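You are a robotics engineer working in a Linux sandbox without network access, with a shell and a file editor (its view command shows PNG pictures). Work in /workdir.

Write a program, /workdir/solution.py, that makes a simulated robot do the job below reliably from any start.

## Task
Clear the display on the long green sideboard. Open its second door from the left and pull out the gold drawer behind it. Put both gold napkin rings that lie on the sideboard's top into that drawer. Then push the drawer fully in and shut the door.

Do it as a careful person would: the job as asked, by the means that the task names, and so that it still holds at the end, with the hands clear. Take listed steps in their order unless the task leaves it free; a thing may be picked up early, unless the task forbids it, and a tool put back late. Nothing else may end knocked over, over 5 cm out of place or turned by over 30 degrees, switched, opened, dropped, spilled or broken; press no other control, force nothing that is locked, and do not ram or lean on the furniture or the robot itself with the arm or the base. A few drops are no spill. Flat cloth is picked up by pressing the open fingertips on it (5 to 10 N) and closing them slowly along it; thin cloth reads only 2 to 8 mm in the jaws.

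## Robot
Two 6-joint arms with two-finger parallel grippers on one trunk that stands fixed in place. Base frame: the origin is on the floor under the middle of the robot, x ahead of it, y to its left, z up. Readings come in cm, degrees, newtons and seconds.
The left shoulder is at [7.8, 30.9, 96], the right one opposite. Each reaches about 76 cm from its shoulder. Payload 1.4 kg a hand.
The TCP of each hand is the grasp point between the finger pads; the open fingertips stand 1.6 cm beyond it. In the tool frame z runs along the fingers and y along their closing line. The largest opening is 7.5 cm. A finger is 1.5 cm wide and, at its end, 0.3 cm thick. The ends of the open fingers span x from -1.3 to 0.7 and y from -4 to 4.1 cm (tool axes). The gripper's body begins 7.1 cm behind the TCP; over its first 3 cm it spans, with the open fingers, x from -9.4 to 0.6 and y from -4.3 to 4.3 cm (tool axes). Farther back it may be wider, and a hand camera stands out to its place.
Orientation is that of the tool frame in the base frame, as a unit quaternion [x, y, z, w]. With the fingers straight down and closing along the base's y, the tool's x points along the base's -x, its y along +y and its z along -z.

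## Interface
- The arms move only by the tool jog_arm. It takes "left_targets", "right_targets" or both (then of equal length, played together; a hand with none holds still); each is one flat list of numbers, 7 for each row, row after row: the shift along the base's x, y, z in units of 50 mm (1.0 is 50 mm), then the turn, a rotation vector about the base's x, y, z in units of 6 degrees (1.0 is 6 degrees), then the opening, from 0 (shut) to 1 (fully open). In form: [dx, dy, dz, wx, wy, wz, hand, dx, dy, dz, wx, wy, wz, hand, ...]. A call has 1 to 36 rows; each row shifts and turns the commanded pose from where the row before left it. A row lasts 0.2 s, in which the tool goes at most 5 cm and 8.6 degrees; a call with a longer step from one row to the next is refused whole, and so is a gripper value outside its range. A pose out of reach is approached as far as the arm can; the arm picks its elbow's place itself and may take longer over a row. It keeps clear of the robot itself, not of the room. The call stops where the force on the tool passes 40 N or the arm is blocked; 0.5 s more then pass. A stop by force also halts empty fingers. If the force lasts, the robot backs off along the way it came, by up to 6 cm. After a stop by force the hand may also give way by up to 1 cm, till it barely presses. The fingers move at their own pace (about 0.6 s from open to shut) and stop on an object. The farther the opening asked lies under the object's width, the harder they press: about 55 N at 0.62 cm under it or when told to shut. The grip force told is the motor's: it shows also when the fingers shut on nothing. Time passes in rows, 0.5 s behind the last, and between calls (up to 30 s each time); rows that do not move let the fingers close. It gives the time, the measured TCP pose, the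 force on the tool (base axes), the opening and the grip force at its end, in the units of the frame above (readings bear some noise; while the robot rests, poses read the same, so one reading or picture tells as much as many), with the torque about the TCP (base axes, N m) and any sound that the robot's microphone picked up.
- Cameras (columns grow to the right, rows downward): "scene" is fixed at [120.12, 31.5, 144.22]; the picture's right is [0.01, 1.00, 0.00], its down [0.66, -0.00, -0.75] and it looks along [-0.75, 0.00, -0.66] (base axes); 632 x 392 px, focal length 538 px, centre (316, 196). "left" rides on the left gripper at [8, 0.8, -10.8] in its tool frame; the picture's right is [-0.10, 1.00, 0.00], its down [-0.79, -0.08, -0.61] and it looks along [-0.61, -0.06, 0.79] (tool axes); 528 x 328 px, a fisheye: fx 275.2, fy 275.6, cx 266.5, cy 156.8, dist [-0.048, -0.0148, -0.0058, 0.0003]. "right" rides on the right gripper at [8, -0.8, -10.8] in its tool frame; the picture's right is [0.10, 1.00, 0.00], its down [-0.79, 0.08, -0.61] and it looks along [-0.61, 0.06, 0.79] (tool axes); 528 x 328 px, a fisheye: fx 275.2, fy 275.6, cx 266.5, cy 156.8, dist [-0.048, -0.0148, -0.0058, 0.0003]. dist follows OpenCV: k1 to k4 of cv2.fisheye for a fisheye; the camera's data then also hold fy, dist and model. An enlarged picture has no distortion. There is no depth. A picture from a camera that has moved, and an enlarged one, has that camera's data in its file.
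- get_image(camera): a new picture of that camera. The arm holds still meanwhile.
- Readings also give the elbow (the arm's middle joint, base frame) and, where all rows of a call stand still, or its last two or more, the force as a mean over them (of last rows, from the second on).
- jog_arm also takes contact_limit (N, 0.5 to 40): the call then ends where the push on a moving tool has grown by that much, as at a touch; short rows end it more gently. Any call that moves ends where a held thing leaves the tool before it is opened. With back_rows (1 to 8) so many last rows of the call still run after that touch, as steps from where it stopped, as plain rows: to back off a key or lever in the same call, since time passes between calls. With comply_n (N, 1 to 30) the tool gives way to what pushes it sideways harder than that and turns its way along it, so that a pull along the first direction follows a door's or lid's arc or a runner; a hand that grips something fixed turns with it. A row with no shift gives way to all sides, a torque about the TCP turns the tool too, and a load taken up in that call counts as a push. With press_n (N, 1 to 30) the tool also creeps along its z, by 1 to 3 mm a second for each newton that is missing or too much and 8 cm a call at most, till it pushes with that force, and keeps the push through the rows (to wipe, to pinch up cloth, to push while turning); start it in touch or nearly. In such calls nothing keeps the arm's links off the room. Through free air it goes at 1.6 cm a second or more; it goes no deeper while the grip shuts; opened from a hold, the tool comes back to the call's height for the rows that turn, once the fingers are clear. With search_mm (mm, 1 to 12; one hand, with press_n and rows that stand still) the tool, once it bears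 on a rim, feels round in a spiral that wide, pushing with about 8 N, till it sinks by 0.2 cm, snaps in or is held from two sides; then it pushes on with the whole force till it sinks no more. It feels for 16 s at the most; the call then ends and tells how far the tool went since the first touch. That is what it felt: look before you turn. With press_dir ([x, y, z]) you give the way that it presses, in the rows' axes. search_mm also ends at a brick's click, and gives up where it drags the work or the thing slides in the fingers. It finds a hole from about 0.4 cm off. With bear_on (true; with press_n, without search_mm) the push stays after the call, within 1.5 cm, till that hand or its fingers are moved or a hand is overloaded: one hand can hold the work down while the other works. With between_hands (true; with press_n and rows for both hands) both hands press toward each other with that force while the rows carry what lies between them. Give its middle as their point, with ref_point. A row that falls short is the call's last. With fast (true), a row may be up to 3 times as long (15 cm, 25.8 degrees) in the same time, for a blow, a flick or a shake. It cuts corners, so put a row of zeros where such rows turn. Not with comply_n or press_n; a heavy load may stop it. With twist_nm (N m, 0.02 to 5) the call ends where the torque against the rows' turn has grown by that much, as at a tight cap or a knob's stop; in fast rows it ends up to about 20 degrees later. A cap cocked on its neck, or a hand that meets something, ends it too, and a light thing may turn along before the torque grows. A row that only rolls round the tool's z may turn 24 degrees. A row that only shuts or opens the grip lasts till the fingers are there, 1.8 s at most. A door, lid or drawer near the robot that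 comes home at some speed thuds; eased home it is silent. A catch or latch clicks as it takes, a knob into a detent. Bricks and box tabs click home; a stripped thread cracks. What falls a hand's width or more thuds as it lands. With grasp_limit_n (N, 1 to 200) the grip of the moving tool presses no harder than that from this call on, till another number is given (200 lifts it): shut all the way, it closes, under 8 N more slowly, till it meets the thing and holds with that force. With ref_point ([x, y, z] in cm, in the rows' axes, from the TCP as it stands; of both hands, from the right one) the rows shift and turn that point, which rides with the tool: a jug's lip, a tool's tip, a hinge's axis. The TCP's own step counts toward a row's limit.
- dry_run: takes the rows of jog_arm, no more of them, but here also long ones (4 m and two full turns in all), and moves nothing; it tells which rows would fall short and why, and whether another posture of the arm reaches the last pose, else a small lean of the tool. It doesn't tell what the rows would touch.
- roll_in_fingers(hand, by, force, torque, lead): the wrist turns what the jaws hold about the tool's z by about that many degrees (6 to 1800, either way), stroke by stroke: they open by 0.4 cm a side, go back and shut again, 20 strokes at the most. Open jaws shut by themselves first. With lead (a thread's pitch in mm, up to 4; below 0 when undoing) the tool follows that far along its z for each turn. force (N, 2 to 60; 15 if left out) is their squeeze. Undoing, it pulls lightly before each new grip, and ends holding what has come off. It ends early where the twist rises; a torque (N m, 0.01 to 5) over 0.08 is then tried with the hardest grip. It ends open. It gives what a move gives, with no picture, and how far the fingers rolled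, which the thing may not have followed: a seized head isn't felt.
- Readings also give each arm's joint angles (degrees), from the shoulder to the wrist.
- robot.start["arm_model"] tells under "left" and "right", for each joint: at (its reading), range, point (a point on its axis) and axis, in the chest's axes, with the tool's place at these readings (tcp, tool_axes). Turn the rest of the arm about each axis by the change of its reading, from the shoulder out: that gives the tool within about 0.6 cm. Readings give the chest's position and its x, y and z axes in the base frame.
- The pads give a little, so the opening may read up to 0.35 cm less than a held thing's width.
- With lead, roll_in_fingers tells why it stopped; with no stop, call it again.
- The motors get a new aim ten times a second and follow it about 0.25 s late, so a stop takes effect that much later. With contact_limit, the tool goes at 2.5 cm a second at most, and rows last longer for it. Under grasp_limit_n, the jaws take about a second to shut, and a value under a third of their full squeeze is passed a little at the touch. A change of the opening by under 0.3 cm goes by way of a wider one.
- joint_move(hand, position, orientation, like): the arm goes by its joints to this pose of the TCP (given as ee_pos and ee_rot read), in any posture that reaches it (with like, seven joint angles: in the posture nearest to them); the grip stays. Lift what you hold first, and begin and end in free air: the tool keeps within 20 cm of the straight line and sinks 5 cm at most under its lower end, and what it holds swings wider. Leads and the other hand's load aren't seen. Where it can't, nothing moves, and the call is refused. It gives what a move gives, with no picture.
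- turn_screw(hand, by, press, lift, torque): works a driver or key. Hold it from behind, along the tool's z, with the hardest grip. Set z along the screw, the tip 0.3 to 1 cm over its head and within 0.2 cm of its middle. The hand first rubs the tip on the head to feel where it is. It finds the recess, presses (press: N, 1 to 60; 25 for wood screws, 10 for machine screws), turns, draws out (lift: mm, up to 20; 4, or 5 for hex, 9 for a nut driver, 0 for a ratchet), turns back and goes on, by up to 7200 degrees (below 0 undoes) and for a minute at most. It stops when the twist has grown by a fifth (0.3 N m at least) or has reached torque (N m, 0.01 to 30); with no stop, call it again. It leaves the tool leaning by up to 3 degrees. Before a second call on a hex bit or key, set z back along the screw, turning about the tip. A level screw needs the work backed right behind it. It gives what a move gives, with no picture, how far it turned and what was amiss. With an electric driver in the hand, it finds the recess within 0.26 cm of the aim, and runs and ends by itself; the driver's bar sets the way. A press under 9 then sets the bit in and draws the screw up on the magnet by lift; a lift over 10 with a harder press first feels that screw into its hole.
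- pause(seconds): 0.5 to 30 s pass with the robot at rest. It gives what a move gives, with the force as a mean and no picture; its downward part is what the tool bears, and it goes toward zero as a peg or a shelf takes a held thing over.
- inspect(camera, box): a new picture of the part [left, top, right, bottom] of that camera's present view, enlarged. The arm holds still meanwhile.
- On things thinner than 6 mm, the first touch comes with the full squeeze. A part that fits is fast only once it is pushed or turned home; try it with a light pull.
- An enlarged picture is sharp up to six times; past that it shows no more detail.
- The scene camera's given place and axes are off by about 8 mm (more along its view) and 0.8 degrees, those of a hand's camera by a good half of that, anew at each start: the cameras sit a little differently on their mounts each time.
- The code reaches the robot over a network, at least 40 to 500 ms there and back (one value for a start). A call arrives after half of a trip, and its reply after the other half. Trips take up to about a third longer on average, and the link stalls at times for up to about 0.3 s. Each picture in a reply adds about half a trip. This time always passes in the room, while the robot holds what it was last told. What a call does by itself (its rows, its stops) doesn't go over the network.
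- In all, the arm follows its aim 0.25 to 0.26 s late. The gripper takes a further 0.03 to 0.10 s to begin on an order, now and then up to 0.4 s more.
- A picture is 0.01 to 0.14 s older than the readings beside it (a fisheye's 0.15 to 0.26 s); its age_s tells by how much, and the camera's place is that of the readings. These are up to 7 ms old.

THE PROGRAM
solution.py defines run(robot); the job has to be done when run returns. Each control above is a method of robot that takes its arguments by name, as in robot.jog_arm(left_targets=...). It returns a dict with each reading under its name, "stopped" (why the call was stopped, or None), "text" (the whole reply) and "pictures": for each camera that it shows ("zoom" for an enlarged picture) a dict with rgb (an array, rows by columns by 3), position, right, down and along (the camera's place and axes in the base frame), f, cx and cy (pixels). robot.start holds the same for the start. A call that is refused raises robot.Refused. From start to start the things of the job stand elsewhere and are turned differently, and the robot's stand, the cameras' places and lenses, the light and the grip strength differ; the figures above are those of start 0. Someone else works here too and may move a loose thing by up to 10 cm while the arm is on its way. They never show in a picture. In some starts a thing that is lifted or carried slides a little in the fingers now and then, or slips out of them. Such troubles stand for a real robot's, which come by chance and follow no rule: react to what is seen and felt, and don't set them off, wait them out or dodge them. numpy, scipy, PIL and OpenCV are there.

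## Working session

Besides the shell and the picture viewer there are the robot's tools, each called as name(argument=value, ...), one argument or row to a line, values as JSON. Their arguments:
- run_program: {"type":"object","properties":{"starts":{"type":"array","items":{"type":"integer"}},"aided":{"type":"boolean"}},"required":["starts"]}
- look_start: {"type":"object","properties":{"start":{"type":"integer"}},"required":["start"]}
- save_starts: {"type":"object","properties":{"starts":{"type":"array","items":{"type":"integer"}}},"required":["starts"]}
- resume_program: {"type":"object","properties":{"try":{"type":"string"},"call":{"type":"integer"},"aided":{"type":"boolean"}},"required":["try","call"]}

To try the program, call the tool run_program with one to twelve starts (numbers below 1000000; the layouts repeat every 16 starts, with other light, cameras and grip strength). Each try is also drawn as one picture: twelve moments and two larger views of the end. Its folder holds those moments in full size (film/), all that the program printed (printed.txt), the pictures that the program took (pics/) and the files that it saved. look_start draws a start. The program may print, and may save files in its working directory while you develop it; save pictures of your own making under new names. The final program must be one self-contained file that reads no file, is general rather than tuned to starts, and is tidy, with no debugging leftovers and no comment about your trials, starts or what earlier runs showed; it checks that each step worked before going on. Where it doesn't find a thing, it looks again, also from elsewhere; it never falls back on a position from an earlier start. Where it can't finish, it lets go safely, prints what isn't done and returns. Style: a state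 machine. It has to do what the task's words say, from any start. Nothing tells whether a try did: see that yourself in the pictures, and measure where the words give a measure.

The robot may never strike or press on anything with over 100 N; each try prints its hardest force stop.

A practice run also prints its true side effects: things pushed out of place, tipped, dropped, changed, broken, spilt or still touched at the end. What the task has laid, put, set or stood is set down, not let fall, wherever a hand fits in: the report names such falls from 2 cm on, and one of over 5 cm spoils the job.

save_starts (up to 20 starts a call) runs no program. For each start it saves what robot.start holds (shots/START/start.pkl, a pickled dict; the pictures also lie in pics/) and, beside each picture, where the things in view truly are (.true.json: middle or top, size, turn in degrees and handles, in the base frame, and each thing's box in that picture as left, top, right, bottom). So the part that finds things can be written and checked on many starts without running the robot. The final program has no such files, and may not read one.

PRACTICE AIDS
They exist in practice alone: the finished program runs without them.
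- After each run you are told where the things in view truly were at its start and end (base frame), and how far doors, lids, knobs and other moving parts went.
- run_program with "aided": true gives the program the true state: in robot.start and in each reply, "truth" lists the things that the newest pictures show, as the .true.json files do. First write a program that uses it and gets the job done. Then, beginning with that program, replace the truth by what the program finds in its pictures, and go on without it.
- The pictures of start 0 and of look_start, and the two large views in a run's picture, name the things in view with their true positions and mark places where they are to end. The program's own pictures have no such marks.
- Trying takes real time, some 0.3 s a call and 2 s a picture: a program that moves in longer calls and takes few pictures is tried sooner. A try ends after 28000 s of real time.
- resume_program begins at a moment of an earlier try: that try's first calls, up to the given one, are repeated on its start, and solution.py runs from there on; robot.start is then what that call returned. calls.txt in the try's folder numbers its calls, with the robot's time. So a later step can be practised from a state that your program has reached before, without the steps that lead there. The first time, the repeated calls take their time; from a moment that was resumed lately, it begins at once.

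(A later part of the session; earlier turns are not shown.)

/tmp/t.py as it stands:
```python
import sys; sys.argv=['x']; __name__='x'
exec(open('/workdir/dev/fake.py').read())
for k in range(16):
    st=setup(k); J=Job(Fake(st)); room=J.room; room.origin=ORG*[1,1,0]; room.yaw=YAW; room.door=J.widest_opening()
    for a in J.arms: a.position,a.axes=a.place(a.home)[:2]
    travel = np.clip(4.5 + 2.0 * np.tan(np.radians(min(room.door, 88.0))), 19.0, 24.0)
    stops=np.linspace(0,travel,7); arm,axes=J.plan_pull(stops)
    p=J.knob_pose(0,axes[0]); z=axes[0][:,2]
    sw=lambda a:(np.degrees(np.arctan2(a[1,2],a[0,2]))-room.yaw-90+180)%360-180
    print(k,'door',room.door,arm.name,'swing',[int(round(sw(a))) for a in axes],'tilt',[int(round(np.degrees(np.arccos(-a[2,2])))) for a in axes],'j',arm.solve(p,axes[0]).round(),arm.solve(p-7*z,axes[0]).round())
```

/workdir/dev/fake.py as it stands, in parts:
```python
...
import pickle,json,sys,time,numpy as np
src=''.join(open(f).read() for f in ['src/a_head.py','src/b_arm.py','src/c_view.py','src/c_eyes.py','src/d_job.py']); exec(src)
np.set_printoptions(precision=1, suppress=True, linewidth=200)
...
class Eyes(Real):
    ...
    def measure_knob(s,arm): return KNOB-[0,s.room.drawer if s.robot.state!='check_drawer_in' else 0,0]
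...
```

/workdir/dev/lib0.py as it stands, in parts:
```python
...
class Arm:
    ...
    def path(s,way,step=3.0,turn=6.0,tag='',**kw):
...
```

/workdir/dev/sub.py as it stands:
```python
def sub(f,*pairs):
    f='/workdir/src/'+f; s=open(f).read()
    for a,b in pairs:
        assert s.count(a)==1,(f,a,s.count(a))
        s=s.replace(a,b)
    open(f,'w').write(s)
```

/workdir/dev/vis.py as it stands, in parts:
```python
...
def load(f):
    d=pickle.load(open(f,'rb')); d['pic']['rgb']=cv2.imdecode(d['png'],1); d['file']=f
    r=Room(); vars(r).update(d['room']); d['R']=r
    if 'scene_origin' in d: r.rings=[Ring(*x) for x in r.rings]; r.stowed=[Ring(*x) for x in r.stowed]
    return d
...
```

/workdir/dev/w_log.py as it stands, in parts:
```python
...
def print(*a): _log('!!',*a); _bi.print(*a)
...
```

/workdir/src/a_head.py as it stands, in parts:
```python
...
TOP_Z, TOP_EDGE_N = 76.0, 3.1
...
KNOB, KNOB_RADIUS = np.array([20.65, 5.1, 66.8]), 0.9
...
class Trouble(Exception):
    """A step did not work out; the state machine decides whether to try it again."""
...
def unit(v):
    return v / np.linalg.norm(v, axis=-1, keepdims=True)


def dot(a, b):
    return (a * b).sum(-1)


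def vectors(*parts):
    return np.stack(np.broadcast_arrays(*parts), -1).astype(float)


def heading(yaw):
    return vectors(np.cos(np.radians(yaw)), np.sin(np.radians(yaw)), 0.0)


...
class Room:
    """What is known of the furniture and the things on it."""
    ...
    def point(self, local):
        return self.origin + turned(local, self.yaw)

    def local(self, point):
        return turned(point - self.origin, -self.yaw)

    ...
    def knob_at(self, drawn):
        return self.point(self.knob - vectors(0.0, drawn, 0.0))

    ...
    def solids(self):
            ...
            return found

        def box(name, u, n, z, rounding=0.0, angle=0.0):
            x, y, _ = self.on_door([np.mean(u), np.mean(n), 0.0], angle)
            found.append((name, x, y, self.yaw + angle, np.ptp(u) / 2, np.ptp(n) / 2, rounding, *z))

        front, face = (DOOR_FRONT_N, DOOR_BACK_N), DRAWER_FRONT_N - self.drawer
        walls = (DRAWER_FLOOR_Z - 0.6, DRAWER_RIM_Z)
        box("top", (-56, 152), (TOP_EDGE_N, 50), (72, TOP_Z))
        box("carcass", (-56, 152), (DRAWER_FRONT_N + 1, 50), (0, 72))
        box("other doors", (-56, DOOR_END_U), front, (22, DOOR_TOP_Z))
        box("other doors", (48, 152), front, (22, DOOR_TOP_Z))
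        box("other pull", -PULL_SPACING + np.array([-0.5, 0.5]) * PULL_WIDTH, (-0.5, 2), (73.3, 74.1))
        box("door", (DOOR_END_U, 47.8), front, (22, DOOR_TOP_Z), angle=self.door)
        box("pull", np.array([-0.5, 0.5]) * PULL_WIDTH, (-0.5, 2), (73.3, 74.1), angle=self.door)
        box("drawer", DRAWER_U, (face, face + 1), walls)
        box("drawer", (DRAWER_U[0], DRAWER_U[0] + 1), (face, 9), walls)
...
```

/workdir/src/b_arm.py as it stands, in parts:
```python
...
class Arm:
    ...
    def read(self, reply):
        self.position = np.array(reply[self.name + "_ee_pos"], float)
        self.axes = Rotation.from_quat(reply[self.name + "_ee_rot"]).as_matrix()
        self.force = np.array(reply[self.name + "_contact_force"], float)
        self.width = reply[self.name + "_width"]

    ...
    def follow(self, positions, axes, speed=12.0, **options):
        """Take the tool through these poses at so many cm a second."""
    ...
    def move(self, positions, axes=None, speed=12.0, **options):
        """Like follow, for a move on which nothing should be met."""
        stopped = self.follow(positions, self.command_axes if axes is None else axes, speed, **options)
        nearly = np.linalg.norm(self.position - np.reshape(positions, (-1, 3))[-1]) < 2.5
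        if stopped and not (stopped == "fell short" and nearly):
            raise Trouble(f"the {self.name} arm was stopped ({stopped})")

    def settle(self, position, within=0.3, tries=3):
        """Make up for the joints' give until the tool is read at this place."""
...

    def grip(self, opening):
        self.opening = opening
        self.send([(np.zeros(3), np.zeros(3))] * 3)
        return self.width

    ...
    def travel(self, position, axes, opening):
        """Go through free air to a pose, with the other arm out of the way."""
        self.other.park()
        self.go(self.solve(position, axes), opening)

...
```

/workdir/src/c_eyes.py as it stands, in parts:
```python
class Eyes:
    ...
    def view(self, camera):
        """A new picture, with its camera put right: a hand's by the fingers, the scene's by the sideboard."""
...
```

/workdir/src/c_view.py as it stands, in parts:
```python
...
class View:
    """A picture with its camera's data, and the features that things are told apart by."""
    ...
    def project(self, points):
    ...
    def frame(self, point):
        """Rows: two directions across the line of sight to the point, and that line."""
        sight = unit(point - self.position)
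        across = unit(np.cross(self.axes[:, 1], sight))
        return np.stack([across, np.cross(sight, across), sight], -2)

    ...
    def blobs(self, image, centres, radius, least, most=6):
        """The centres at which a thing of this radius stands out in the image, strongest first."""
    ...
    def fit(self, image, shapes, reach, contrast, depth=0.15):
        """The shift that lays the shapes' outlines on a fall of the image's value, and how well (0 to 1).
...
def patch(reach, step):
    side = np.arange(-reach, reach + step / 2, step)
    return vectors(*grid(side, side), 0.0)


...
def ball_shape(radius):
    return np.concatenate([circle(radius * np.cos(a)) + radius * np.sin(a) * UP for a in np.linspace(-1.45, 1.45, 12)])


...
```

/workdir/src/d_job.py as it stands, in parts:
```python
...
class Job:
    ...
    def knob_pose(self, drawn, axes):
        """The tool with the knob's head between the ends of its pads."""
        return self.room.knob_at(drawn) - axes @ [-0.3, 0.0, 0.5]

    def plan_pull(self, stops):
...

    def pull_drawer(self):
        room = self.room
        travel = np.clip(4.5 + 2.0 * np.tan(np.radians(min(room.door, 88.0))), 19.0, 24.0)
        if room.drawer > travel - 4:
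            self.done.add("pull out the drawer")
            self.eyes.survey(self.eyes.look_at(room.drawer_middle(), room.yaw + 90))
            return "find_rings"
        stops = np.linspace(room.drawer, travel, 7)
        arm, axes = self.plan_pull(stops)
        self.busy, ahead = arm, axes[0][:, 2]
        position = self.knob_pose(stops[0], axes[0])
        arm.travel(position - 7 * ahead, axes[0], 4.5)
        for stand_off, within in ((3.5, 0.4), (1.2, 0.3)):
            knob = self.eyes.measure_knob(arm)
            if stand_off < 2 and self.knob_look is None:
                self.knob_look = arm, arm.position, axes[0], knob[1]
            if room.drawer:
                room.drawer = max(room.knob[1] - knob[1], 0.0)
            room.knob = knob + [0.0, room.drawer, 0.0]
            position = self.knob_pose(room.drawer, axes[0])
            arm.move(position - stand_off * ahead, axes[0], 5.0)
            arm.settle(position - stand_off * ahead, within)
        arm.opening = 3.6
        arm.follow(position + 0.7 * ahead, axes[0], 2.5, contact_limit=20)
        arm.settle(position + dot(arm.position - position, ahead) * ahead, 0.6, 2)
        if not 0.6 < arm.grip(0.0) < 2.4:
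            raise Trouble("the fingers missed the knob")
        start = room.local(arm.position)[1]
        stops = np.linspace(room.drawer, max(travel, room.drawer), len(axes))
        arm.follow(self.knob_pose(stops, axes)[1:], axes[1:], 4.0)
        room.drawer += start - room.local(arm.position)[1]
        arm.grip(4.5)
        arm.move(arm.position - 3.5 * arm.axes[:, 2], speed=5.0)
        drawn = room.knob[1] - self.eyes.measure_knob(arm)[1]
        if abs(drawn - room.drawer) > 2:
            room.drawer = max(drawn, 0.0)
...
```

View /workdir/v/a.png

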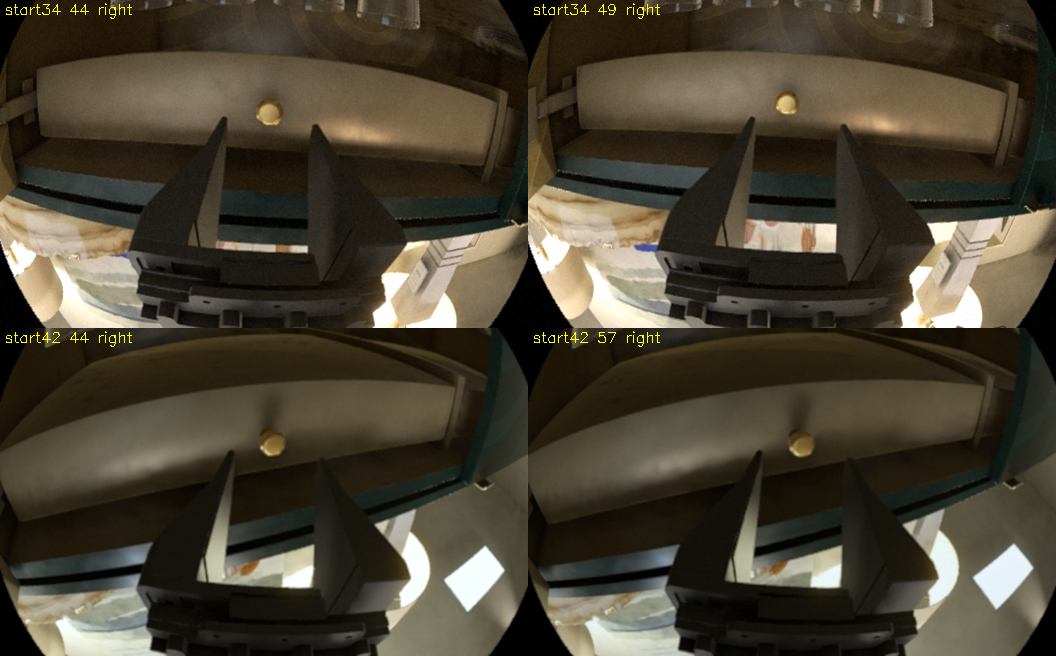

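```bash
cd /workdir && cat > /tmp/t3.py <<'E'
import sys,pickle,glob; sys.path.insert(0,'/workdir')
exec(''.join(open('/workdir/src/'+f).read() for f in ['a_head.py','b_arm.py','c_view.py']))
np.set_printoptions(precision=2,suppress=True)
for r,n,k in(('022_start34',44,[21.1,5.06,69.46]),('022_start34',49,[21.43,4.91,69.6]),('022_start42',57,[20.7,5.53,64.25]),('022_start41',50,[21.34,6.03,65.55])):
    d=pickle.load(open(glob.glob(f'/workdir/runs/{r}/v{n:03d}*')[0],'rb')); p=dict(d['pic']); p['rgb']=cv2.imdecode(d['png'],1)
    v=View(p); room=Room(); vars(room).update(d['room'])
    off=np.array(k)-KNOB
    zs=np.arange(69,77,0.25); px=v.project(room.point(vectors(20.65,3.05,zs)+off))
    print(r,n,[(float(z),tuple(int(c) for c in p['rgb'][int(y),int(x)])) for z,(x,y) in zip(zs,px)])
E
python3 /tmp/t3.py
```

```text
022_start34 44 [(69.0, (22, 17, 6)), (69.25, (22, 16, 4)), (69.5, (29, 21, 9)), (69.75, (31, 24, 11)), (70.0, (36, 28, 13)), (70.25, (33, 25, 11)), (70.5, (35, 23, 11)), (70.75, (35, 24, 9)), (71.0, (39, 30, 13)), (71.25, (34, 32, 19)), (71.5, (23, 31, 27)), (71.75, (25, 32, 31)), (72.0, (26, 34, 34)), (72.25, (25, 34, 32)), (72.5, (26, 32, 32)), (72.75, (27, 32, 30)), (73.0, (23, 27, 27)), (73.25, (27, 30, 29)), (73.5, (4, 2, 1)), (73.75, (1, 0, 0)), (74.0, (3, 4, 2)), (74.25, (17, 17, 17)), (74.5, (33, 36, 33)), (74.75, (39, 42, 39)), (75.0, (39, 45, 39)), (75.25, (45, 48, 43)), (75.5, (53, 58, 52)), (75.75, (51, 54, 49)), (76.0, (106, 103, 91)), (76.25, (197, 185, 166)), (76.5, (194, 185, 164)), (76.75, (196, 186, 166))]
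022_start34 49 [(69.0, (24, 17, 6)), (69.25, (24, 18, 6)), (69.5, (27, 21, 10)), (69.75, (31, 22, 12)), (70.0, (33, 25, 12)), (70.25, (36, 27, 13)), (70.5, (38, 28, 10)), (70.75, (43, 31, 13)), (71.0, (43, 33, 15)), (71.25, (37, 36, 26)), (71.5, (32, 37, 35)), (71.75, (33, 42, 40)), (72.0, (33, 43, 40)), (72.25, (32, 41, 39)), (72.5, (39, 46, 43)), (72.75, (41, 48, 46)), (73.0, (37, 44, 42)), (73.25, (42, 45, 40)), (73.5, (7, 9, 7)), (73.75, (4, 5, 1)), (74.0, (3, 5, 3)), (74.25, (36, 39, 38)), (74.5, (44, 51, 46)), (74.75, (48, 52, 49)), (75.0, (50, 55, 51)), (75.25, (52, 57, 50)), (75.5, (55, 58, 54)), (75.75, (51, 52, 45)), (76.0, (165, 136, 112)), (76.25, (200, 173, 152)), (76.5, (216, 198, 182)), (76.75, (221, 210, 194))]
022_start42 57 [(69.0, (26, 20, 8)), (69.25, (26, 20, 9)), (69.5, (25, 19, 8)), (69.75, (27, 21, 8)), (70.0, (27, 22, 9)), (70.25, (26, 21, 8)), (70.5, (26, 20, 7)), (70.75, (27, 24, 12)), (71.0, (36, 40, 34)), (71.25, (35, 42, 37)), (71.5, (34, 42, 37)), (71.75, (34, 41, 36)), (72.0, (33, 39, 34)), (72.25, (35, 41, 37)), (72.5, (29, 33, 29)), (72.75, (6, 7, 4)), (73.0, (5, 5, 3)), (73.25, (4, 3, 1)), (73.5, (19, 22, 18)), (73.75, (37, 41, 37)), (74.0, (46, 50, 46)), (74.25, (47, 53, 47)), (74.5, (52, 57, 52)), (74.75, (51, 56, 49)), (75.0, (171, 171, 155)), (75.25, (185, 184, 168)), (75.5, (182, 182, 165)), (75.75, (188, 188, 170)), (76.0, (189, 188, 171)), (76.25, (184, 186, 166)), (76.5, (183, 187, 166)), (76.75, (174, 177, 156))]
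022_start41 50 [(69.0, (37, 25, 10)), (69.25, (39, 28, 12)), (69.5, (39, 28, 12)), (69.75, (39, 28, 11)), (70.0, (40, 30, 12)), (70.25, (40, 29, 12)), (70.5, (40, 30, 12)), (70.75, (40, 28, 12)), (71.0, (40, 30, 12)), (71.25, (43, 30, 12)), (71.5, (41, 29, 11)), (71.75, (94, 96, 97)), (72.0, (111, 120, 129)), (72.25, (118, 126, 136)), (72.5, (118, 127, 137)), (72.75, (123, 131, 141)), (73.0, (125, 133, 142)), (73.25, (124, 130, 138)), (73.5, (127, 133, 140)), (73.75, (33, 35, 38)), (74.0, (4, 4, 3)), (74.25, (6, 5, 4)), (74.5, (5, 5, 3)), (74.75, (0, 0, 0)), (75.0, (54, 58, 58)), (75.25, (147, 150, 155)), (75.5, (143, 145, 147)), (75.75, (148, 148, 148)), (76.0, (152, 151, 150)), (76.25, (153, 152, 148)), (76.5, (149, 144, 134)), (76.75, (202, 184, 161))]
```

```bash
cd /workdir && cat runs/01[0-9]_*/log.txt runs/02*/log.txt | grep "^!!" | cut -c1-90 | sort | uniq -c | sort -rn; ls -d runs/01[0-9]_* runs/02* | wc -l; grep -h "passed its limit" runs/01[3-9]_*/log.txt runs/02*/log.txt | cut -c1-120; for r in runs/01[3-9]_* runs/02*; do awk -v r=$r '/^== /{s=$2} /passed/{print r,s}' $r/log.txt; done
```

```text
     28 !! The job is done.
     14 !! pick_ring: a ring is out of reach
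      6 !! pull_drawer: the fingers missed the knob
      5 !! pull_drawer: the drawer's knob is out of reach
      5 !! pull_door_ajar: the door's pull is not seen
      4 !! pick_ring: the fingers missed the ring
      3 !! Traceback (most recent call last):
      3 !! Not done: put both rings into the drawer; push the drawer in; shut the door
      2 !! Not done: open the door; pull out the drawer; put both rings into the drawer; push the 
      1 !! stow_ring: the left arm was stopped (stopped in row 5 (left hand): the held thing left 
      1 !! pull_drawer: the right arm was stopped (stopped in row 4 (right hand): the force on the
      1 !! a ring is not seen anywhere within reach
      1 !! Not done: put both rings into the drawer
      1 !! Not done: pull out the drawer; put both rings into the drawer; push the drawer in; shut
41
  #45 104s r n=4 [21.4  3.  71.8] lag [0. 0. 0.] F [0. 1. 0.] w 4.51 t81 e69 ['stopped in row 4 (right hand): the force 
!! pull_drawer: the right arm was stopped (stopped in row 4 (right hand): the force on the tool passed its limit at 40 N
  #46 111s r n=4 [21.   5.4 63.1] lag [0. 0. 0.] F [ 0. -0. -0.] w 3.6 t84 e16 ['stopped in row 4 (right hand): the forc
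runs/014_start27 
runs/019_start42 pull_drawer
runs/022_start34 pull_drawer
runs/022_start34 pull_drawer
runs/022_start42 pull_drawer
```

```bash
cd /workdir && cat > /tmp/e.py <<'E'
exec(open('/workdir/dev/sub.py').read())
sub('a_head.py',('''box("top", (-56, 152), (TOP_EDGE_N, 50), (72, TOP_Z))''','''box("top", (-56, 152), (TOP_EDGE_N, 50), (72, TOP_Z))'''))
sub('b_arm.py',('''    def grip(self, opening):
''','''    def creep(self, position, axes):
        """Go straight to a place in short steps that each make up for the joints' give, or until a touch."""
        steps, touches = int(np.linalg.norm(position - self.position) / 0.9) + 1, 0
        for goal in [*np.linspace(self.position, position, steps + 1)[1:], position, position, position]:
            if touches == 2 or np.linalg.norm(position - self.position) < 0.35:
                break
            self.trim = np.clip(self.command - self.position, -2.5, 2.5)
            touches += bool(self.follow(goal, axes, 1.5, contact_limit=20))

    def grip(self, opening):
'''))
sub('d_job.py',
('''        """The tool with the knob's head between the ends of its pads."""
        return self.room.knob_at(drawn) - axes @ [-0.3, 0.0, 0.5]
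''','''        """The tool with the knob's head between the ends of its pads, less deep if it comes at a slant."""
        slant = np.abs(axes[..., 1] @ heading(self.room.yaw + 90))
        return self.room.knob_at(drawn) - (axes @ vectors(-0.2, 0.0, 0.5 + slant)[..., None])[..., 0]
'''),
('''        for stand_off, within in ((3.5, 0.4), (1.2, 0.3)):
            knob = self.eyes.measure_knob(arm)
            if stand_off < 2 and self.knob_look is None:
                self.knob_look = arm, arm.position, axes[0], knob[1]
            if room.drawer:
                room.drawer = max(room.knob[1] - knob[1], 0.0)
            room.knob = knob + [0.0, room.drawer, 0.0]
            position = self.knob_pose(room.drawer, axes[0])
            arm.move(position - stand_off * ahead, axes[0], 5.0)
            arm.settle(position - stand_off * ahead, within)
        arm.opening = 3.6
        arm.follow(position + 0.7 * ahead, axes[0], 2.5, contact_limit=20)
        arm.settle(position + dot(arm.position - position, ahead) * ahead, 0.6, 2)
        if not 0.6 < arm.grip(0.0) < 2.4:
            raise Trouble("the fingers missed the knob")
''','''        position = self.sight_knob(arm, axes[0]) - 3.5 * ahead
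        arm.move(position, axes[0], 5.0)
        arm.settle(position, 0.5)
        position = self.sight_knob(arm, axes[0])
        self.knob_look = self.knob_look or (arm, arm.position, axes[0], room.knob[1])
        arm.opening = 3.6
        arm.creep(position, axes[0])
        if not 0.6 < arm.grip(0.0) < 2.4:
            raise Trouble("the fingers missed the knob")
'''),
('''    def pull_drawer(self):
''','''    def sight_knob(self, arm, axes):
        """Note where this hand sees the knob, and give the tool's place for gripping it."""
        room, knob = self.room, self.eyes.measure_knob(arm)
        if room.drawer:
            room.drawer = max(room.knob[1] - knob[1], 0.0)
        room.knob = knob + [0.0, room.drawer, 0.0]
        return self.knob_pose(room.drawer, axes)

    def pull_drawer(self):
'''),
('''        position = self.knob_pose(stops[0], axes[0])
        arm.travel(position - 7 * ahead, axes[0], 4.5)
''','''        arm.travel(self.knob_pose(stops[0], axes[0]) - 7 * ahead, axes[0], 4.5)
'''))
E
python3 /tmp/e.py; dev/mk.sh dev; python3 /tmp/t.py | cut -c1-120;  python3 dev/fake.py 10 9 2 0 2>&1 | tail
```

```text
0 door 82.0 left swing [-15, -15, -15, -15, -15, -20, -25] tilt [85, 85, 85, 85, 85, 85, 85] j [ 22.  92.  56. -64.  53.
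1 door 90.0 left swing [-5, -5, -5, -5, -5, -10, -15] tilt [80, 80, 80, 80, 80, 80, 80] j [ -8.  84.  72. -65.  47. -11.
2 door 90.0 right swing [0, 0, 0, 0, 0, 0, 0] tilt [80, 75, 70, 65, 65, 60, 55] j [ 39.  91.  53. -58.   6.  -1.] [ 38. 
3 door 90.0 right swing [0, 0, 0, 0, 0, 0, 0] tilt [80, 75, 70, 65, 60, 60, 55] j [ 32.  86.  69. -68.  13.  -2.] [ 30. 
4 door 90.0 right swing [0, 0, 0, 0, 0, 0, 0] tilt [80, 75, 70, 65, 60, 60, 55] j [ 32.  86.  69. -68.  13.  -2.] [ 30. 
5 door 90.0 left swing [-5, -5, -5, -5, -5, -10, -15] tilt [80, 80, 80, 80, 80, 80, 80] j [ -8.  84.  72. -65.  47. -11.
6 door 90.0 left swing [-10, -10, -10, -15, -20, -25, -30] tilt [85, 85, 85, 85, 85, 85, 85] j [-24.  91.  60. -65.  59.
7 door 90.0 left swing [-10, -10, -10, -15, -20, -25, -30] tilt [85, 85, 85, 85, 85, 85, 85] j [-24.  91.  60. -65.  59.
8 door 90.0 left swing [-5, -5, -5, -10, -15, -20, -25] tilt [80, 80, 80, 80, 80, 80, 80] j [-16.  85.  67. -58.  55. -1
9 door 90.0 left swing [-20, -20, -20, -25, -30, -35, -40] tilt [85, 85, 85, 85, 85, 85, 85] j [  5.  84.  88. -84.  65.
10 door 90.0 right swing [25, 20, 20, 20, 20, 20, 20] tilt [85, 80, 75, 70, 65, 60, 55] j [ 24. 100.  37. -56.   1.  -0.
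11 door 90.0 left swing [-5, -5, -5, -5, -10, -15, -20] tilt [80, 80, 80, 80, 80, 80, 80] j [-13.  81.  81. -70.  52. -1
12 door 90.0 left swing [-5, -5, -5, -10, -15, -20, -25] tilt [80, 80, 80, 80, 80, 80, 80] j [-16.  85.  67. -58.  55. -
13 door 90.0 left swing [-10, -10, -10, -15, -20, -25, -30] tilt [85, 85, 85, 85, 85, 85, 85] j [-24.  91.  60. -65.  59
14 door 90.0 left swing [-5, -5, -5, -10, -15, -20, -25] tilt [80, 80, 80, 80, 80, 80, 80] j [-16.  85.  67. -58.  55. -
15 door 90.0 right swing [0, 0, 0, 0, 0, 0, 0] tilt [80, 75, 70, 65, 65, 60, 55] j [ 39.  91.  53. -58.   6.  -1.] [ 38.
start 10 The job is done.
start 9 The job is done.
start 2 The job is done.
start 0 The job is done.
```

run_program(
  starts=[42,10,34],
  aided=true,
)

```text
start 42: the program ran to its end; ended at 386 s after 162 calls; force stops 0; side effects: none; picture: runs/023_start42/film.png
truly, at the start (base frame, cm): second sideboard door middle [66.7, -2.3, 48.4], turned to 0.0 degrees (shut 0.0, open 100.0); napkin ring middle [73.6, 2.0, 77.2], turned 128.0 degrees; napkin ring middle [78.8, 27.2, 77.2], turned -45.0 degrees
truly, at the end (base frame, cm): second sideboard door middle [66.7, -2.3, 48.4], turned to -0.0 degrees (shut 0.0, open 100.0); coaster drawer middle [89.8, -0.9, 64.8], slid to -0.0 (shut 0.0, open 28.0); napkin ring middle [80.5, 1.5, 65.2], turned 151.0 degrees; napkin ring middle [81.6, -5.6, 65.2], turned -96.0 degrees
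truly, parts that move: second sideboard door turns from 0 (shut) to 100 (open) degrees: 0 at the start, 0 to 89.4 on the way, -0 at the end; first sideboard door turns from 0 (shut) to 108 (open) degrees: 0 at the start, 0 to 0 on the way, 0 at the end; coaster drawer slides from 0 (shut) to 280 (open) mm: 0 at the start, 0 to 206.1 on the way, -0 at the end; napkin drawer slides from 0 (shut) to 280 (open) mm: 0 at the start, 0 to 0 on the way, 0 at the end; left lamp price tag turns from -2 (shut) to 150 (open) degrees: -0 at the start, -0 to -0 on the way, -0 at the end; third sideboard door turns from 0 (shut) to 100 (open) degrees: 0 at the start, 0 to 0 on the way, 0 at the end
pull_drawer: the fingers missed the knob
pull_drawer: the fingers missed the knob
The job is done.

start 10: the program ran to its end; ended at 190 s after 121 calls; force stops 0; side effects: none; picture: runs/023_start10/film.png
truly, at the start (base frame, cm): second sideboard door middle [66.7, -2.3, 48.4], turned to 0.0 degrees (shut 0.0, open 100.0); napkin ring middle [73.6, 2.0, 77.2], turned 128.0 degrees; napkin ring middle [78.8, 27.2, 77.2], turned -45.0 degrees
truly, at the end (base frame, cm): second sideboard door middle [41.7, -26.6, 48.4], turned to 90.1 degrees (shut 0.0, open 100.0); coaster drawer middle [89.8, -0.9, 64.8], slid to -0.0 (shut 0.0, open 28.0); napkin ring middle [73.6, 2.0, 77.2], turned 128.0 degrees; napkin ring middle [78.8, 27.2, 77.2], turned -45.0 degrees
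truly, parts that move: second sideboard door turns from 0 (shut) to 100 (open) degrees: 0 at the start, 0 to 90.1 on the way, 90.1 at the end; first sideboard door turns from 0 (shut) to 108 (open) degrees: 0 at the start, 0 to 0 on the way, 0 at the end; napkin drawer slides from 0 (shut) to 280 (open) mm: 0 at the start, 0 to 0 on the way, 0 at the end; coaster drawer slides from 0 (shut) to 280 (open) mm: 0 at the start, 0 to 0 on the way, -0 at the end
pull_drawer: the fingers missed the knob
pull_drawer: the fingers missed the knob
pull_drawer: the fingers missed the knob
pull_drawer: the fingers missed the knob
pull_drawer: the fingers missed the knob
pull_drawer: the fingers missed the knob
Not done: pull out the drawer; put both rings into the drawer; push the drawer in; shut the door

start 34: the program ran to its end; ended at 325 s after 140 calls; force stops 0; side effects: none; picture: runs/023_start34/film.png
truly, at the start (base frame, cm): second sideboard door middle [55.8, 10.1, 48.4], turned to 0.0 degrees (shut 0.0, open 100.0); napkin ring middle [55.2, 29.1, 77.2], turned 59.0 degrees; napkin ring middle [37.4, 38.0, 77.2], turned -140.0 degrees; small marble obelisk middle [51.8, 42.9, 80.5], turned -45.0 degrees; left lamp price tag middle [43.7, 57.0, 111.6], turned to -0.0 degrees (shut -2.0, open 150.0); left marble lamp middle [39.6, 61.1, 114.3], turned -45.0 degrees
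truly, at the end (base frame, cm): second sideboard door middle [55.8, 10.1, 48.4], turned to -0.0 degrees (shut 0.0, open 100.0); coaster drawer middle [71.2, 27.5, 64.8], slid to -0.0 (shut 0.0, open 28.0); napkin ring middle [62.6, 23.9, 65.2], turned 27.0 degrees; napkin ring middle [67.5, 21.0, 65.2], turned 177.0 degrees; left marble lamp middle [39.6, 61.1, 114.3], turned -45.0 degrees; left lamp price tag middle [43.7, 57.0, 111.6], turned to -0.0 degrees (shut -2.0, open 150.0); small marble obelisk middle [51.8, 42.9, 80.5], turned -45.0 degrees; marble coaster middle [54.4, 33.2, 64.4], turned -45.0 degrees
truly, parts that move: second sideboard door turns from 0 (shut) to 100 (open) degrees: 0 at the start, 0 to 85.8 on the way, -0 at the end; left lamp price tag turns from -2 (shut) to 150 (open) degrees: -0 at the start, -0 to -0 on the way, -0 at the end; first sideboard door turns from 0 (shut) to 108 (open) degrees: 0 at the start, 0 to 0 on the way, 0 at the end; coaster drawer slides from 0 (shut) to 280 (open) mm: 0 at the start, 0 to 240.2 on the way, -0 at the end; napkin drawer slides from 0 (shut) to 280 (open) mm: 0 at the start, 0 to 0 on the way, 0 at the end; left marble lamp knob turns from 0 (shut) to 90 (open) degrees: 90 at the start, 90 to 90 on the way, 90 at the end
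The job is done.
```

```bash
cd /workdir && for r in 023_start42 023_start10; do echo "### $r"; awk '/== pull_drawer/{p=1} /== find_rings/{p=0} p' runs/$r/log.txt | sed -E 's/  +/ /g; s/\[ /[/g' | cut -c1-120 | head -52; done
```

```text
### 023_start42
== pull_drawer #35
 #36 87s l n=18 [-13.6 -38.7 97. ] lag [0.1 0.3 0.1] F [0. 1. 2.] w 7.47 t3 e101 
 #38 100s r n=57 [23.4 -1.9 67.9] lag [0.1 0.4 0.6] F [3. -5. 7.] w 4.5 t86 e70 
 -- measure_knob #40 [20.93 5.65 64.51] 
 #41 104s r n=5 [22.1 1.6 65.4] lag [-0.3 0.1 0.8] F [2. -6. 5.] w 4.5 t86 e50 
 #42 106s r n=1 [22.3 1.6 64.7] lag [-0.4 0.1 0.6] F [2. -9. 8.] w 4.5 t86 e48 
 -- measure_knob #44 [21.06 5.68 64.33] 
 #45 109s r n=3 [22.1 2.5 64.6] lag [-0.4 0.2 0.8] F [2. -6. 6.] w 3.6 t86 e44 
 #46 111s r n=3 [21.9 3.3 64.5] lag [-0.3 0.2 0.8] F [2. -7. 7.] w 3.6 t86 e39 
 #47 112s r n=3 [21.6 4. 64.4] lag [-0.3 0.1 0.9] F [1. -4. 4.] w 3.6 t86 e34 
 #48 114s r n=4 [21.4 4.9 64. ] lag [-0.3 0.2 0.7] F [5. -11. 10.] w 3.6 t86 e26 
 #49 116s r n=3 [21.4 4.9 63.9] lag [-0.3 0.1 0.6] F [1. -2. 2.] w 0.0 t85 e26 
 end pull_drawer cpu 0.8 door 90.6 drawer 0.0 true [89.4, 0.0]
!! pull_drawer: the fingers missed the knob
 #50 118s r n=6 [24.1 -2.1 63.5] lag [0.4 -0.4 -1. ] F [2. -2. 1.] w 0.0 t84 e63 
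== pull_drawer #50
 #51 120s r n=1 [24.1 -2.1 63.9] lag [0.4 -0.4 -0.9] F [-2. 2. -4.] w 4.46 t84 e64 
 -- measure_knob #53 [20.8 5.26 64.11] 
 #54 124s r n=4 [22.3 1.4 64.9] lag [0. 0.2 0.6] F [2. -5. 6.] w 4.46 t86 e50 
 #55 125s r n=1 [22.3 1.3 64.4] lag [0. 0.3 0.6] F [4. -6. 8.] w 4.46 t86 e49 
 -- measure_knob #57 [20.73 5.49 64.23] 
 #58 128s r n=3 [21.9 2. 64.4] lag [-0.1 0.3 0.7] F [3. -5. 6.] w 3.56 t86 e45 
 #59 130s r n=3 [21.7 2.6 64.2] lag [-0.1 0.2 0.7] F [3. -4. 5.] w 3.56 t86 e41 
 #60 131s r n=3 [21.5 3.4 64.3] lag [-0.2 0.3 0.7] F [3. -6. 6.] w 3.56 t86 e37 
 #61 133s r n=3 [21.2 3.9 64.2] lag [-0.2 0.2 0.7] F [5. -8. 8.] w 3.56 t86 e33 
 #62 134s r n=3 [21. 4.5 64.1] lag [-0.2 0.1 0.7] F [5. -10. 9.] w 3.56 t86 e28 
 #63 136s r n=3 [21. 4.6 64.1] lag [-0.2 0.2 0.7] F [2. -6. 5.] w 0.0 t86 e27 
 end pull_drawer cpu 0.3 door 90.6 drawer 0.0 true [89.4, 0.0]
!! pull_drawer: the fingers missed the knob
 #64 138s r n=6 [23.6 -2.3 63.5] lag [0.2 -0.3 -1.1] F [-2. 4. -6.] w 0.0 t85 e62 
== pull_drawer #64
 #65 140s r n=1 [23.5 -2.2 63.9] lag [0.1 -0.3 -0.8] F [2. -0. 1.] w 4.5 t85 e63 
 -- measure_knob #67 [18.91 9.47 65.43] 
 #68 144s r n=8 [19.9 5.7 66.6] lag [-0.5 0.3 1. ] F [-1. -1. 1.] w 4.5 t86 e26 
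 #69 145s r n=1 [20.3 5.4 65.8] lag [-0.5 0.3 1. ] F [-1. -1. 3.] w 4.5 t86 e27 
 -- measure_knob #71 [20.89 6.38 64.78] 
 #72 149s r n=3 [21. 5.5 64.8] lag [-0.3 0.2 0.6] F [2. -4. 5.] w 3.6 t85 e25 
 #73 151s r n=3 [21.1 5.5 64.9] lag [-0.2 0.2 0.7] F [0. -2. 2.] w 1.67 t85 e25 
 #74 158s r n=30 [21.2 -16.3 66. ] lag [-0.4 2.3 2. ] F [0. 5. -1.] w 1.58 t61 e98 
 #75 159s r n=3 [21.5 -18.2 64.5] lag [-0. 0.4 0.5] F [0. 0. 1.] w 4.5 t56 e100 
 #76 161s r n=4 [23.3 -21.8 64.8] lag [0.5 -0.5 -0.7] F [-1. 2. -4.] w 4.5 t54 e109 
 -- measure_knob #78 [20.58 -14.86 65.18] 
 #79 165s r n=5 [23.9 -22.2 71.4] lag [0.1 -0.2 -0.3] F [-1. 1. -4.] w 4.5 t55 e117 
 end pull_drawer cpu 0.4 door 90.6 drawer 21.8 true [89.4, 20.61]
== pull_drawer #79
 #80 172s r n=31 [22.3 -12.5 81.1] lag [-0. 0. 0.7] F [-2. 4. 0.] w 7.5 t21 e47 
 -- survey #82 [[(([15.8, 10.9, 74.4]), 'flat')], []] orn [([-10., 23.])] co [([37., -2.])] TRUE [([17.5, 9.8, 77.2]), (
 end pull_drawer cpu 0.4 door 90.6 drawer 21.8 true [89.4, 20.61]
### 023_start10
== pull_drawer #35
 #36 76s l n=18 [-13.7 -38.7 97. ] lag [0.3 0.6 0. ] F [0. 3. 2.] w 7.45 t2 e101 
 #38 88s r n=53 [24.5 -1.7 68. ] lag [0.5 0.4 0.7] F [-0. -2. 2.] w 4.51 t87 e69 
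 -- measure_knob #40 [21.17 5.43 64.45] 
 #41 91s r n=5 [22.9 1.6 65.5] lag [-0.2 0.2 0.8] F [3. -4. 4.] w 4.51 t86 e50 
 #42 92s r n=1 [23.1 1.4 64.5] lag [-0.1 0.2 0.6] F [-1. 1. -2.] w 4.51 t85 e49 
 -- measure_knob #44 [21.09 5.54 64.34] 
 #45 95s r n=3 [22.7 2.1 64.6] lag [-0.1 0.2 0.8] F [2. -5. 6.] w 3.61 t86 e45 
 #46 96s r n=3 [22.5 2.8 64.3] lag [-0.1 0.3 0.7] F [2. -5. 5.] w 3.61 t86 e41 
 #47 97s r n=3 [22.1 3.3 64.5] lag [-0.1 0.2 0.9] F [2. -5. 5.] w 3.61 t86 e37 
 #48 98s r n=3 [21.8 4. 64.3] lag [-0.1 0.2 0.9] F [3. -6. 6.] w 3.61 t86 e32 
 #49 99s r n=3 [21.5 4.7 64.2] lag [-0.1 0.3 0.9] F [2. -4. 5.] w 3.61 t86 e26 
 #50 101s r n=3 [21.8 4.8 64. ] lag [0.1 0.3 0.8] F [2. -6. 5.] w 0.0 t85 e26 
 end pull_drawer cpu 0.9 door 90.7 drawer 0.0 true [90.1, -0.0]
!! pull_drawer: the fingers missed the knob
 #51 103s r n=6 [24.9 -2. 63.4] lag [0.2 -0.5 -1.2] F [-1. 3. -5.] w 0.0 t84 e62 
== pull_drawer #51
 #52 104s r n=1 [24.7 -1.9 64. ] lag [0.2 -0.3 -0.9] F [-1. 2. -4.] w 4.48 t84 e63 
 -- measure_knob #54 [21.06 5.05 64.09] 
 #55 107s r n=4 [23. 1.4 64.9] lag [0.1 0.3 0.7] F [3. -5. 5.] w 4.48 t86 e50 
 #56 108s r n=1 [23. 1.2 64.3] lag [0.1 0.5 0.6] F [3. -5. 6.] w 4.48 t86 e49 
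 -- measure_knob #58 [20.79 5.32 64.24] 
 #59 110s r n=3 [22.5 1.8 64.5] lag [0. 0.4 0.9] F [2. -3. 5.] w 3.58 t86 e46 
 #60 111s r n=3 [22.2 2.5 64.2] lag [-0.1 0.4 0.8] F [2. -3. 4.] w 3.58 t86 e41 
 #61 112s r n=3 [21.9 3.2 64.1] lag [-0.1 0.4 0.8] F [3. -8. 8.] w 3.58 t86 e37 
 #62 114s r n=3 [21.6 3.7 64.2] lag [0. 0.3 0.8] F [4. -7. 8.] w 3.58 t86 e33 
 #63 115s r n=3 [21.2 4.5 63.9] lag [-0. 0.4 0.6] F [5. -10. 9.] w 3.58 t86 e25 
 #64 116s r n=3 [21.3 4.6 63.9] lag [0.1 0.4 0.6] F [2. -4. 5.] w 0.0 t86 e25 
 end pull_drawer cpu 0.3 door 90.7 drawer 0.0 true [90.1, -0.0]
!! pull_drawer: the fingers missed the knob
 #65 118s r n=6 [24.5 -2.4 63.4] lag [0.3 -0.6 -1. ] F [-2. 4. -8.] w 0.0 t84 e63 
== pull_drawer #65
 #66 120s r n=1 [24.3 -2.2 63.9] lag [0.2 -0.4 -0.8] F [-1. 2. -4.] w 4.48 t84 e63 
 -- measure_knob #68 [20.95 5.01 64.13] 
 #69 122s r n=4 [22.7 1.2 65. ] lag [-0.1 0.2 0.7] F [3. -6. 8.] w 4.48 t86 e50 
 #70 123s r n=1 [22.8 1.2 64.4] lag [-0.1 0.4 0.7] F [2. -3. 4.] w 4.48 t86 e49 
 -- measure_knob #72 [20.98 5.21 64.18] 
 #73 126s r n=3 [22.4 1.9 64.5] lag [-0.1 0.3 0.9] F [4. -8. 10.] w 3.58 t86 e45 
 #74 127s r n=4 [22.1 2.8 64.3] lag [-0.1 0.4 0.9] F [3. -7. 7.] w 3.58 t86 e40 
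 #75 128s r n=3 [21.7 3.5 64.2] lag [-0.1 0.3 0.9] F [3. -7. 7.] w 3.58 t86 e34 
 #76 129s r n=3 [21.4 4.5 64. ] lag [-0.1 0.4 0.8] F [4. -8. 8.] w 3.58 t86 e26 
 #77 131s r n=3 [21.3 4.4 64. ] lag [-0.2 0.4 0.9] F [2. -4. 4.] w 0.0 t86 e26 
 end pull_drawer cpu 0.2 door 90.7 drawer 0.0 true [90.1, -0.0]
!! pull_drawer: the fingers missed the knob
 #78 133s r n=6 [24.3 -2.3 63.4] lag [0. -0.4 -1.1] F [-0. 3. -6.] w 0.0 t85 e62 
== pull_drawer #78
 #79 134s r n=1 [24.3 -2.3 63.8] lag [0. -0.3 -0.9] F [-1. 2. -3.] w 4.51 t85 e63 
 -- measure_knob #81 [21. 5.22 64.19] 
 #82 137s r n=4 [22.6 1.2 65.2] lag [-0.3 0. 0.8] F [3. -8. 8.] w 4.51 t86 e50 
 #83 137s r n=1 [22.8 1.4 64.3] lag [-0.3 0.2 0.7] F [3. -6. 6.] w 4.51 t86 e48 
 -- measure_knob #85 [21.13 5.3 64.18] 
 #86 140s r n=3 [22.4 2.1 64.4] lag [-0.4 0.2 0.8] F [1. -5. 5.] w 3.61 t86 e44 
```

```bash
cd /workdir && cat dev/t_knob.py | head -30; python3 - <<'E'
import pickle,glob,cv2,numpy as np
T=[]
for r,n in (('023_start42',53),('023_start42',67),('023_start42',71),('021_start42',8),('022_start41',50),('022_start34',53)):
    d=pickle.load(open(glob.glob(f'/workdir/runs/{r}/v{n:03d}*')[0],'rb')); im=cv2.imdecode(d['png'],1)[60:220,190:350]
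    T.append(cv2.resize(im[...,::-1],None,fx=2.2,fy=2.2,interpolation=cv2.INTER_CUBIC))
cv2.imwrite('/workdir/v/a.png',np.vstack([np.hstack(T[:3]),np.hstack(T[3:])]))
E
```

```text
__name__='x'
exec(open('/workdir/dev/t_cal.py').read())
class A: name='x'
ims=[]
for r in sys.argv[1:]:
  o=[]
  for f in sorted(glob.glob(f'runs/{r}/v*_pull_drawer.pkl')+glob.glob(f'runs/{r}/v*_check_drawer_in.pkl')):
    d=load(f); room=d['R']; view=View(d['pic']); E=Eyes(None,room,[]); E.view=lambda c:view
    if d['state'][d['cam']+'_width']>5: continue
    sc=[]; ff=view.fit
    def fit(*a,**k):
        q=ff(*a,**k); sc.append(round(float(q[1]),2)); return q
    view.fit=fit
    try: k=E.measure_knob(A)
    except Trouble: o.append('NONE'+str(sc)); continue
    dr=d['alltruth']['coaster drawer'][0]['now']
    o.append('%s %s'%((k-KNOB+[0,dr,0]).round(1),sorted(sc)[::-1][:2]))
    if len(o) in(2,3): ims.append(crop(d,view,[room.point(k)+(knob_shape(room.yaw) if 'knob_shape' in globals() else ball_shape(.9))],np.array([28,28]),4))
  print(r[4:],' '.join(o))
mont('v/a.png',ims[:14],7)
```

View /workdir/v/a.png

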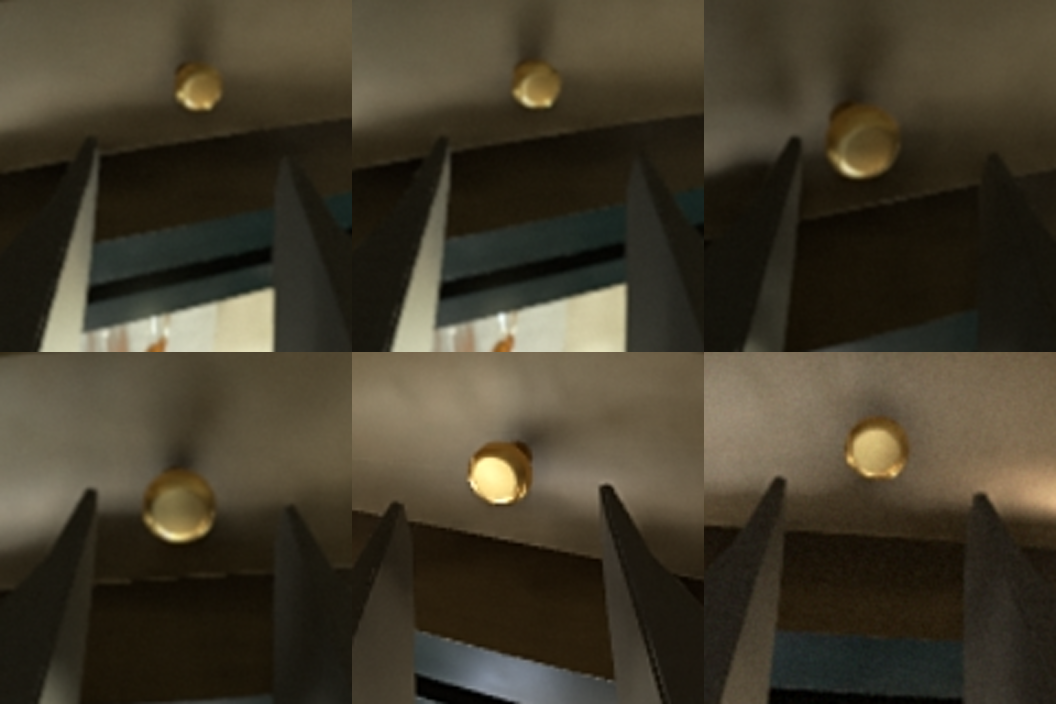

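```bash
cd /workdir && cat > dev/t_knob2.py <<'E'
__name__='x'
import sys
exec(open('/workdir/dev/t_cal.py').read())
class A: name='x'
ims=[]
for r in sys.argv[1:]:
  print(r)
  for f in sorted(glob.glob(f'runs/{r}/v*_pull_drawer.pkl')+glob.glob(f'runs/{r}/v*_check_drawer_in.pkl')+glob.glob(f'runs/{r}/v*_knob.pkl')):
    d=load(f); room=d['R']; view=View(d['pic']); st=d['state']; c=d['cam']
    if c=='scene' or not 3<st[c+'_width']<5: continue
    dr=d['alltruth']['coaster drawer'][0]['now']
    if dr>5: continue
    knob=room.knob_at(0); 
    places = knob + patch(4.0, 0.25) @ view.frame(knob)
    seed=view.blobs(view.gold + 0.5 * view.light, places, KNOB_RADIUS, 0.02, most=4)[0]
    # score as a function of range
    s0,_=view.fit(view.gold,[seed+ball_shape(.93)],.5,.2,0.0); seed=seed+s0
    rng=np.linalg.norm(seed-view.position); sight=unit(seed-view.position); out=[]
    ds=np.arange(-3,6.1,.5)
    for dd in ds:
        out.append(view.fit(view.gold,[seed+dd*sight+ball_shape(.93)],.3,.2,0.0)[1])
    print('  ',f.split('/')[-1][:4],'range %.1f'%rng,'n of best %.1f'%room.local(seed+ds[np.argmax(out)]*sight)[1],' '.join('%2d'%(100*x) for x in out))
E
sed -n 1,25p dev/t_cal.py | cut -c1-200; python3 dev/t_knob2.py 023_start42 021_start42 022_start41 022_start34 019_start3 019_start7
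```

```text
exec(open('/workdir/dev/vis.py').read()); exec(open('/workdir/src/c_view.py').read()); exec(open('/workdir/src/c_eyes.py').read())
def drawshape(im,V,shape,k,o,col=(255,0,255)):
    p,nn=V.outline(shape,80); q=V.project(p); 
    for x in q: cv2.circle(im,tuple(np.round((x+.5-o)*k-.5).astype(int)),1,col,-1)
def crop(d,V,shapes,half,k):
    c=V.project(np.concatenate(shapes)).mean(0).round().astype(int); o=c-half
    im=cv2.getRectSubPix(d['pic']['rgb'],(2*half[0]+1,2*half[1]+1),tuple(map(float,c))); im=cv2.resize(im,None,fx=k,fy=k,interpolation=cv2.INTER_CUBIC)
    for s in shapes: drawshape(im,V,s,k,o)
    return im
if __name__=='__main__':
  ims=[]
  for f in sorted(glob.glob('/workdir/runs/007*/v*pulls.pkl')):
    d=load(f); R=d['R']; V=View(d['pic']); S=[]
    for u in (0,-7.4):
        s=R.point(pull_shape(u)); sh,q=V.fit(V.light,[s],1.0,.8,.1); S.append(s+sh); print(turned(sh,-R.yaw),'%.2f'%q,end=' | ')
    print(); ims.append(crop(d,V,S,np.array([100,32]),3))
  for f in sorted(glob.glob('/workdir/runs/007*/v0[34][05]*knob.pkl'))[:4]:
    d=load(f); R=d['R']; V=View(d['pic']); s=R.knob_at(0)+ball_shape(.9); sh,q=V.fit(V.gold,[s],.7,.2); print(q)
    a=crop(d,V,[s+sh],np.array([24,24]),4); d['pic']['rgb']=np.dstack([np.clip(V.gold*220,0,255).astype(np.uint8)]*3); ims.append(np.hstack([a,crop(d,V,[s+sh],np.array([24,24]),4)]))
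  mont('/workdir/v/a.png',ims[:4]+[np.hstack([i[:,:294] for i in ims[4:6]]),np.hstack([i[:,98:] for i in ims[6:]])],2)
023_start42
   v040 range 19.9 n of best 5.3 48 60 68 73 76 77 77 75 70 64 66 69 71 72 71 70 68 66 62
   v044 range 17.0 n of best 5.6 43 44 52 65 74 79 79 76 70 66 58 65 69 72 73 72 70 67 63
   v053 range 21.2 n of best 5.0 52 61 68 73 75 76 76 74 72 68 63 67 69 71 72 73 73 72 71
   v057 range 17.1 n of best 5.1 40 42 46 57 68 75 78 78 74 67 62 58 63 67 69 70 69 67 65
   v067 range 20.9 n of best 4.9 49 58 66 71 74 74 74 72 68 62 63 67 70 72 74 74 74 73 72
   v071 range 17.1 n of best 6.8 78 70 65 71 74 72 67 59 54 51 48 46 45 45 44 43 43 42 43
   v141 range 17.8 n of best 5.4 47 60 71 78 81 80 76 70 62 61 66 69 71 70 69 67 64 61 58
021_start42
   v002 range 15.4 n of best 5.8 40 40 42 61 76 84 86 85 80 71 62 68 71 72 71 69 65 60 54
   v005 range 14.4 n of best 5.8 41 46 47 50 68 78 82 81 78 69 64 72 76 76 74 71 67 61 54
   v008 range 13.4 n of best 6.3 37 41 39 43 61 79 86 88 86 78 62 69 72 71 68 62 53 45 38
   v011 range 14.3 n of best 6.4 40 43 46 50 64 77 83 84 81 74 61 69 73 75 74 71 67 62 56
   v014 range 15.9 n of best 6.2 41 43 46 51 65 74 78 77 73 66 57 60 67 71 73 74 73 71 69
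   v017 range 13.2 n of best 6.1 33 36 39 40 42 42 42 51 66 76 78 73 67 62 57 49 38 28 24
   v020 range 14.7 n of best 4.9 40 40 50 66 76 76 66 61 55 61 67 71 73 72 69 65 61 56 52
022_start41
   v046 range 20.2 n of best 5.4 49 62 74 82 85 87 87 87 87 85 82 76 67 56 45 38 39 41 42
   v050 range 17.0 n of best 5.1 42 58 75 84 87 86 80 70 71 68 60 55 51 45 44 44 45 47 49
   v121 range 16.9 n of best 5.1 43 60 76 84 86 84 78 74 73 66 61 55 49 46 45 46 47 48 49
022_start34
   v040 range 20.9 n of best 4.4 53 63 72 79 82 83 84 83 82 79 75 69 67 66 64 62 58 54 49
   v044 range 17.0 n of best 4.8 32 36 44 60 73 81 85 86 86 85 83 78 70 64 60 55 47 40 40
   v049 range 20.6 n of best 5.1 55 67 76 82 84 86 86 85 83 79 74 67 59 53 49 45 42 41 40
   v053 range 16.7 n of best 5.1 38 48 68 82 89 91 92 91 89 84 76 62 49 43 37 36 35 34 33
   v123 range 18.0 n of best 4.7 44 59 73 81 86 87 87 86 83 78 70 60 54 48 43 41 40 39 38
019_start3
   v043 range 20.6 n of best 6.2 43 51 62 73 80 84 86 87 88 87 86 84 81 77 70 62 51 39 34
   v047 range 17.2 n of best 5.9 62 78 86 89 89 89 87 82 73 60 54 47 39 39 38 38 37 36 36
   v118 range 17.2 n of best 5.7 54 72 83 88 89 89 88 85 80 70 58 53 45 39 38 38 36 35 35
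019_start7
   v039 range 20.0 n of best 2.1 85 85 83 77 74 78 79 78 76 72 68 64 59 53 46 43 43 42 42
   v043 range 16.9 n of best 2.7 57 76 85 87 88 87 82 75 79 79 78 75 70 63 56 48 41 41 41
   v113 range 17.2 n of best 2.6 75 85 89 89 88 83 75 78 78 76 73 67 59 48 45 43 41 40 38
```

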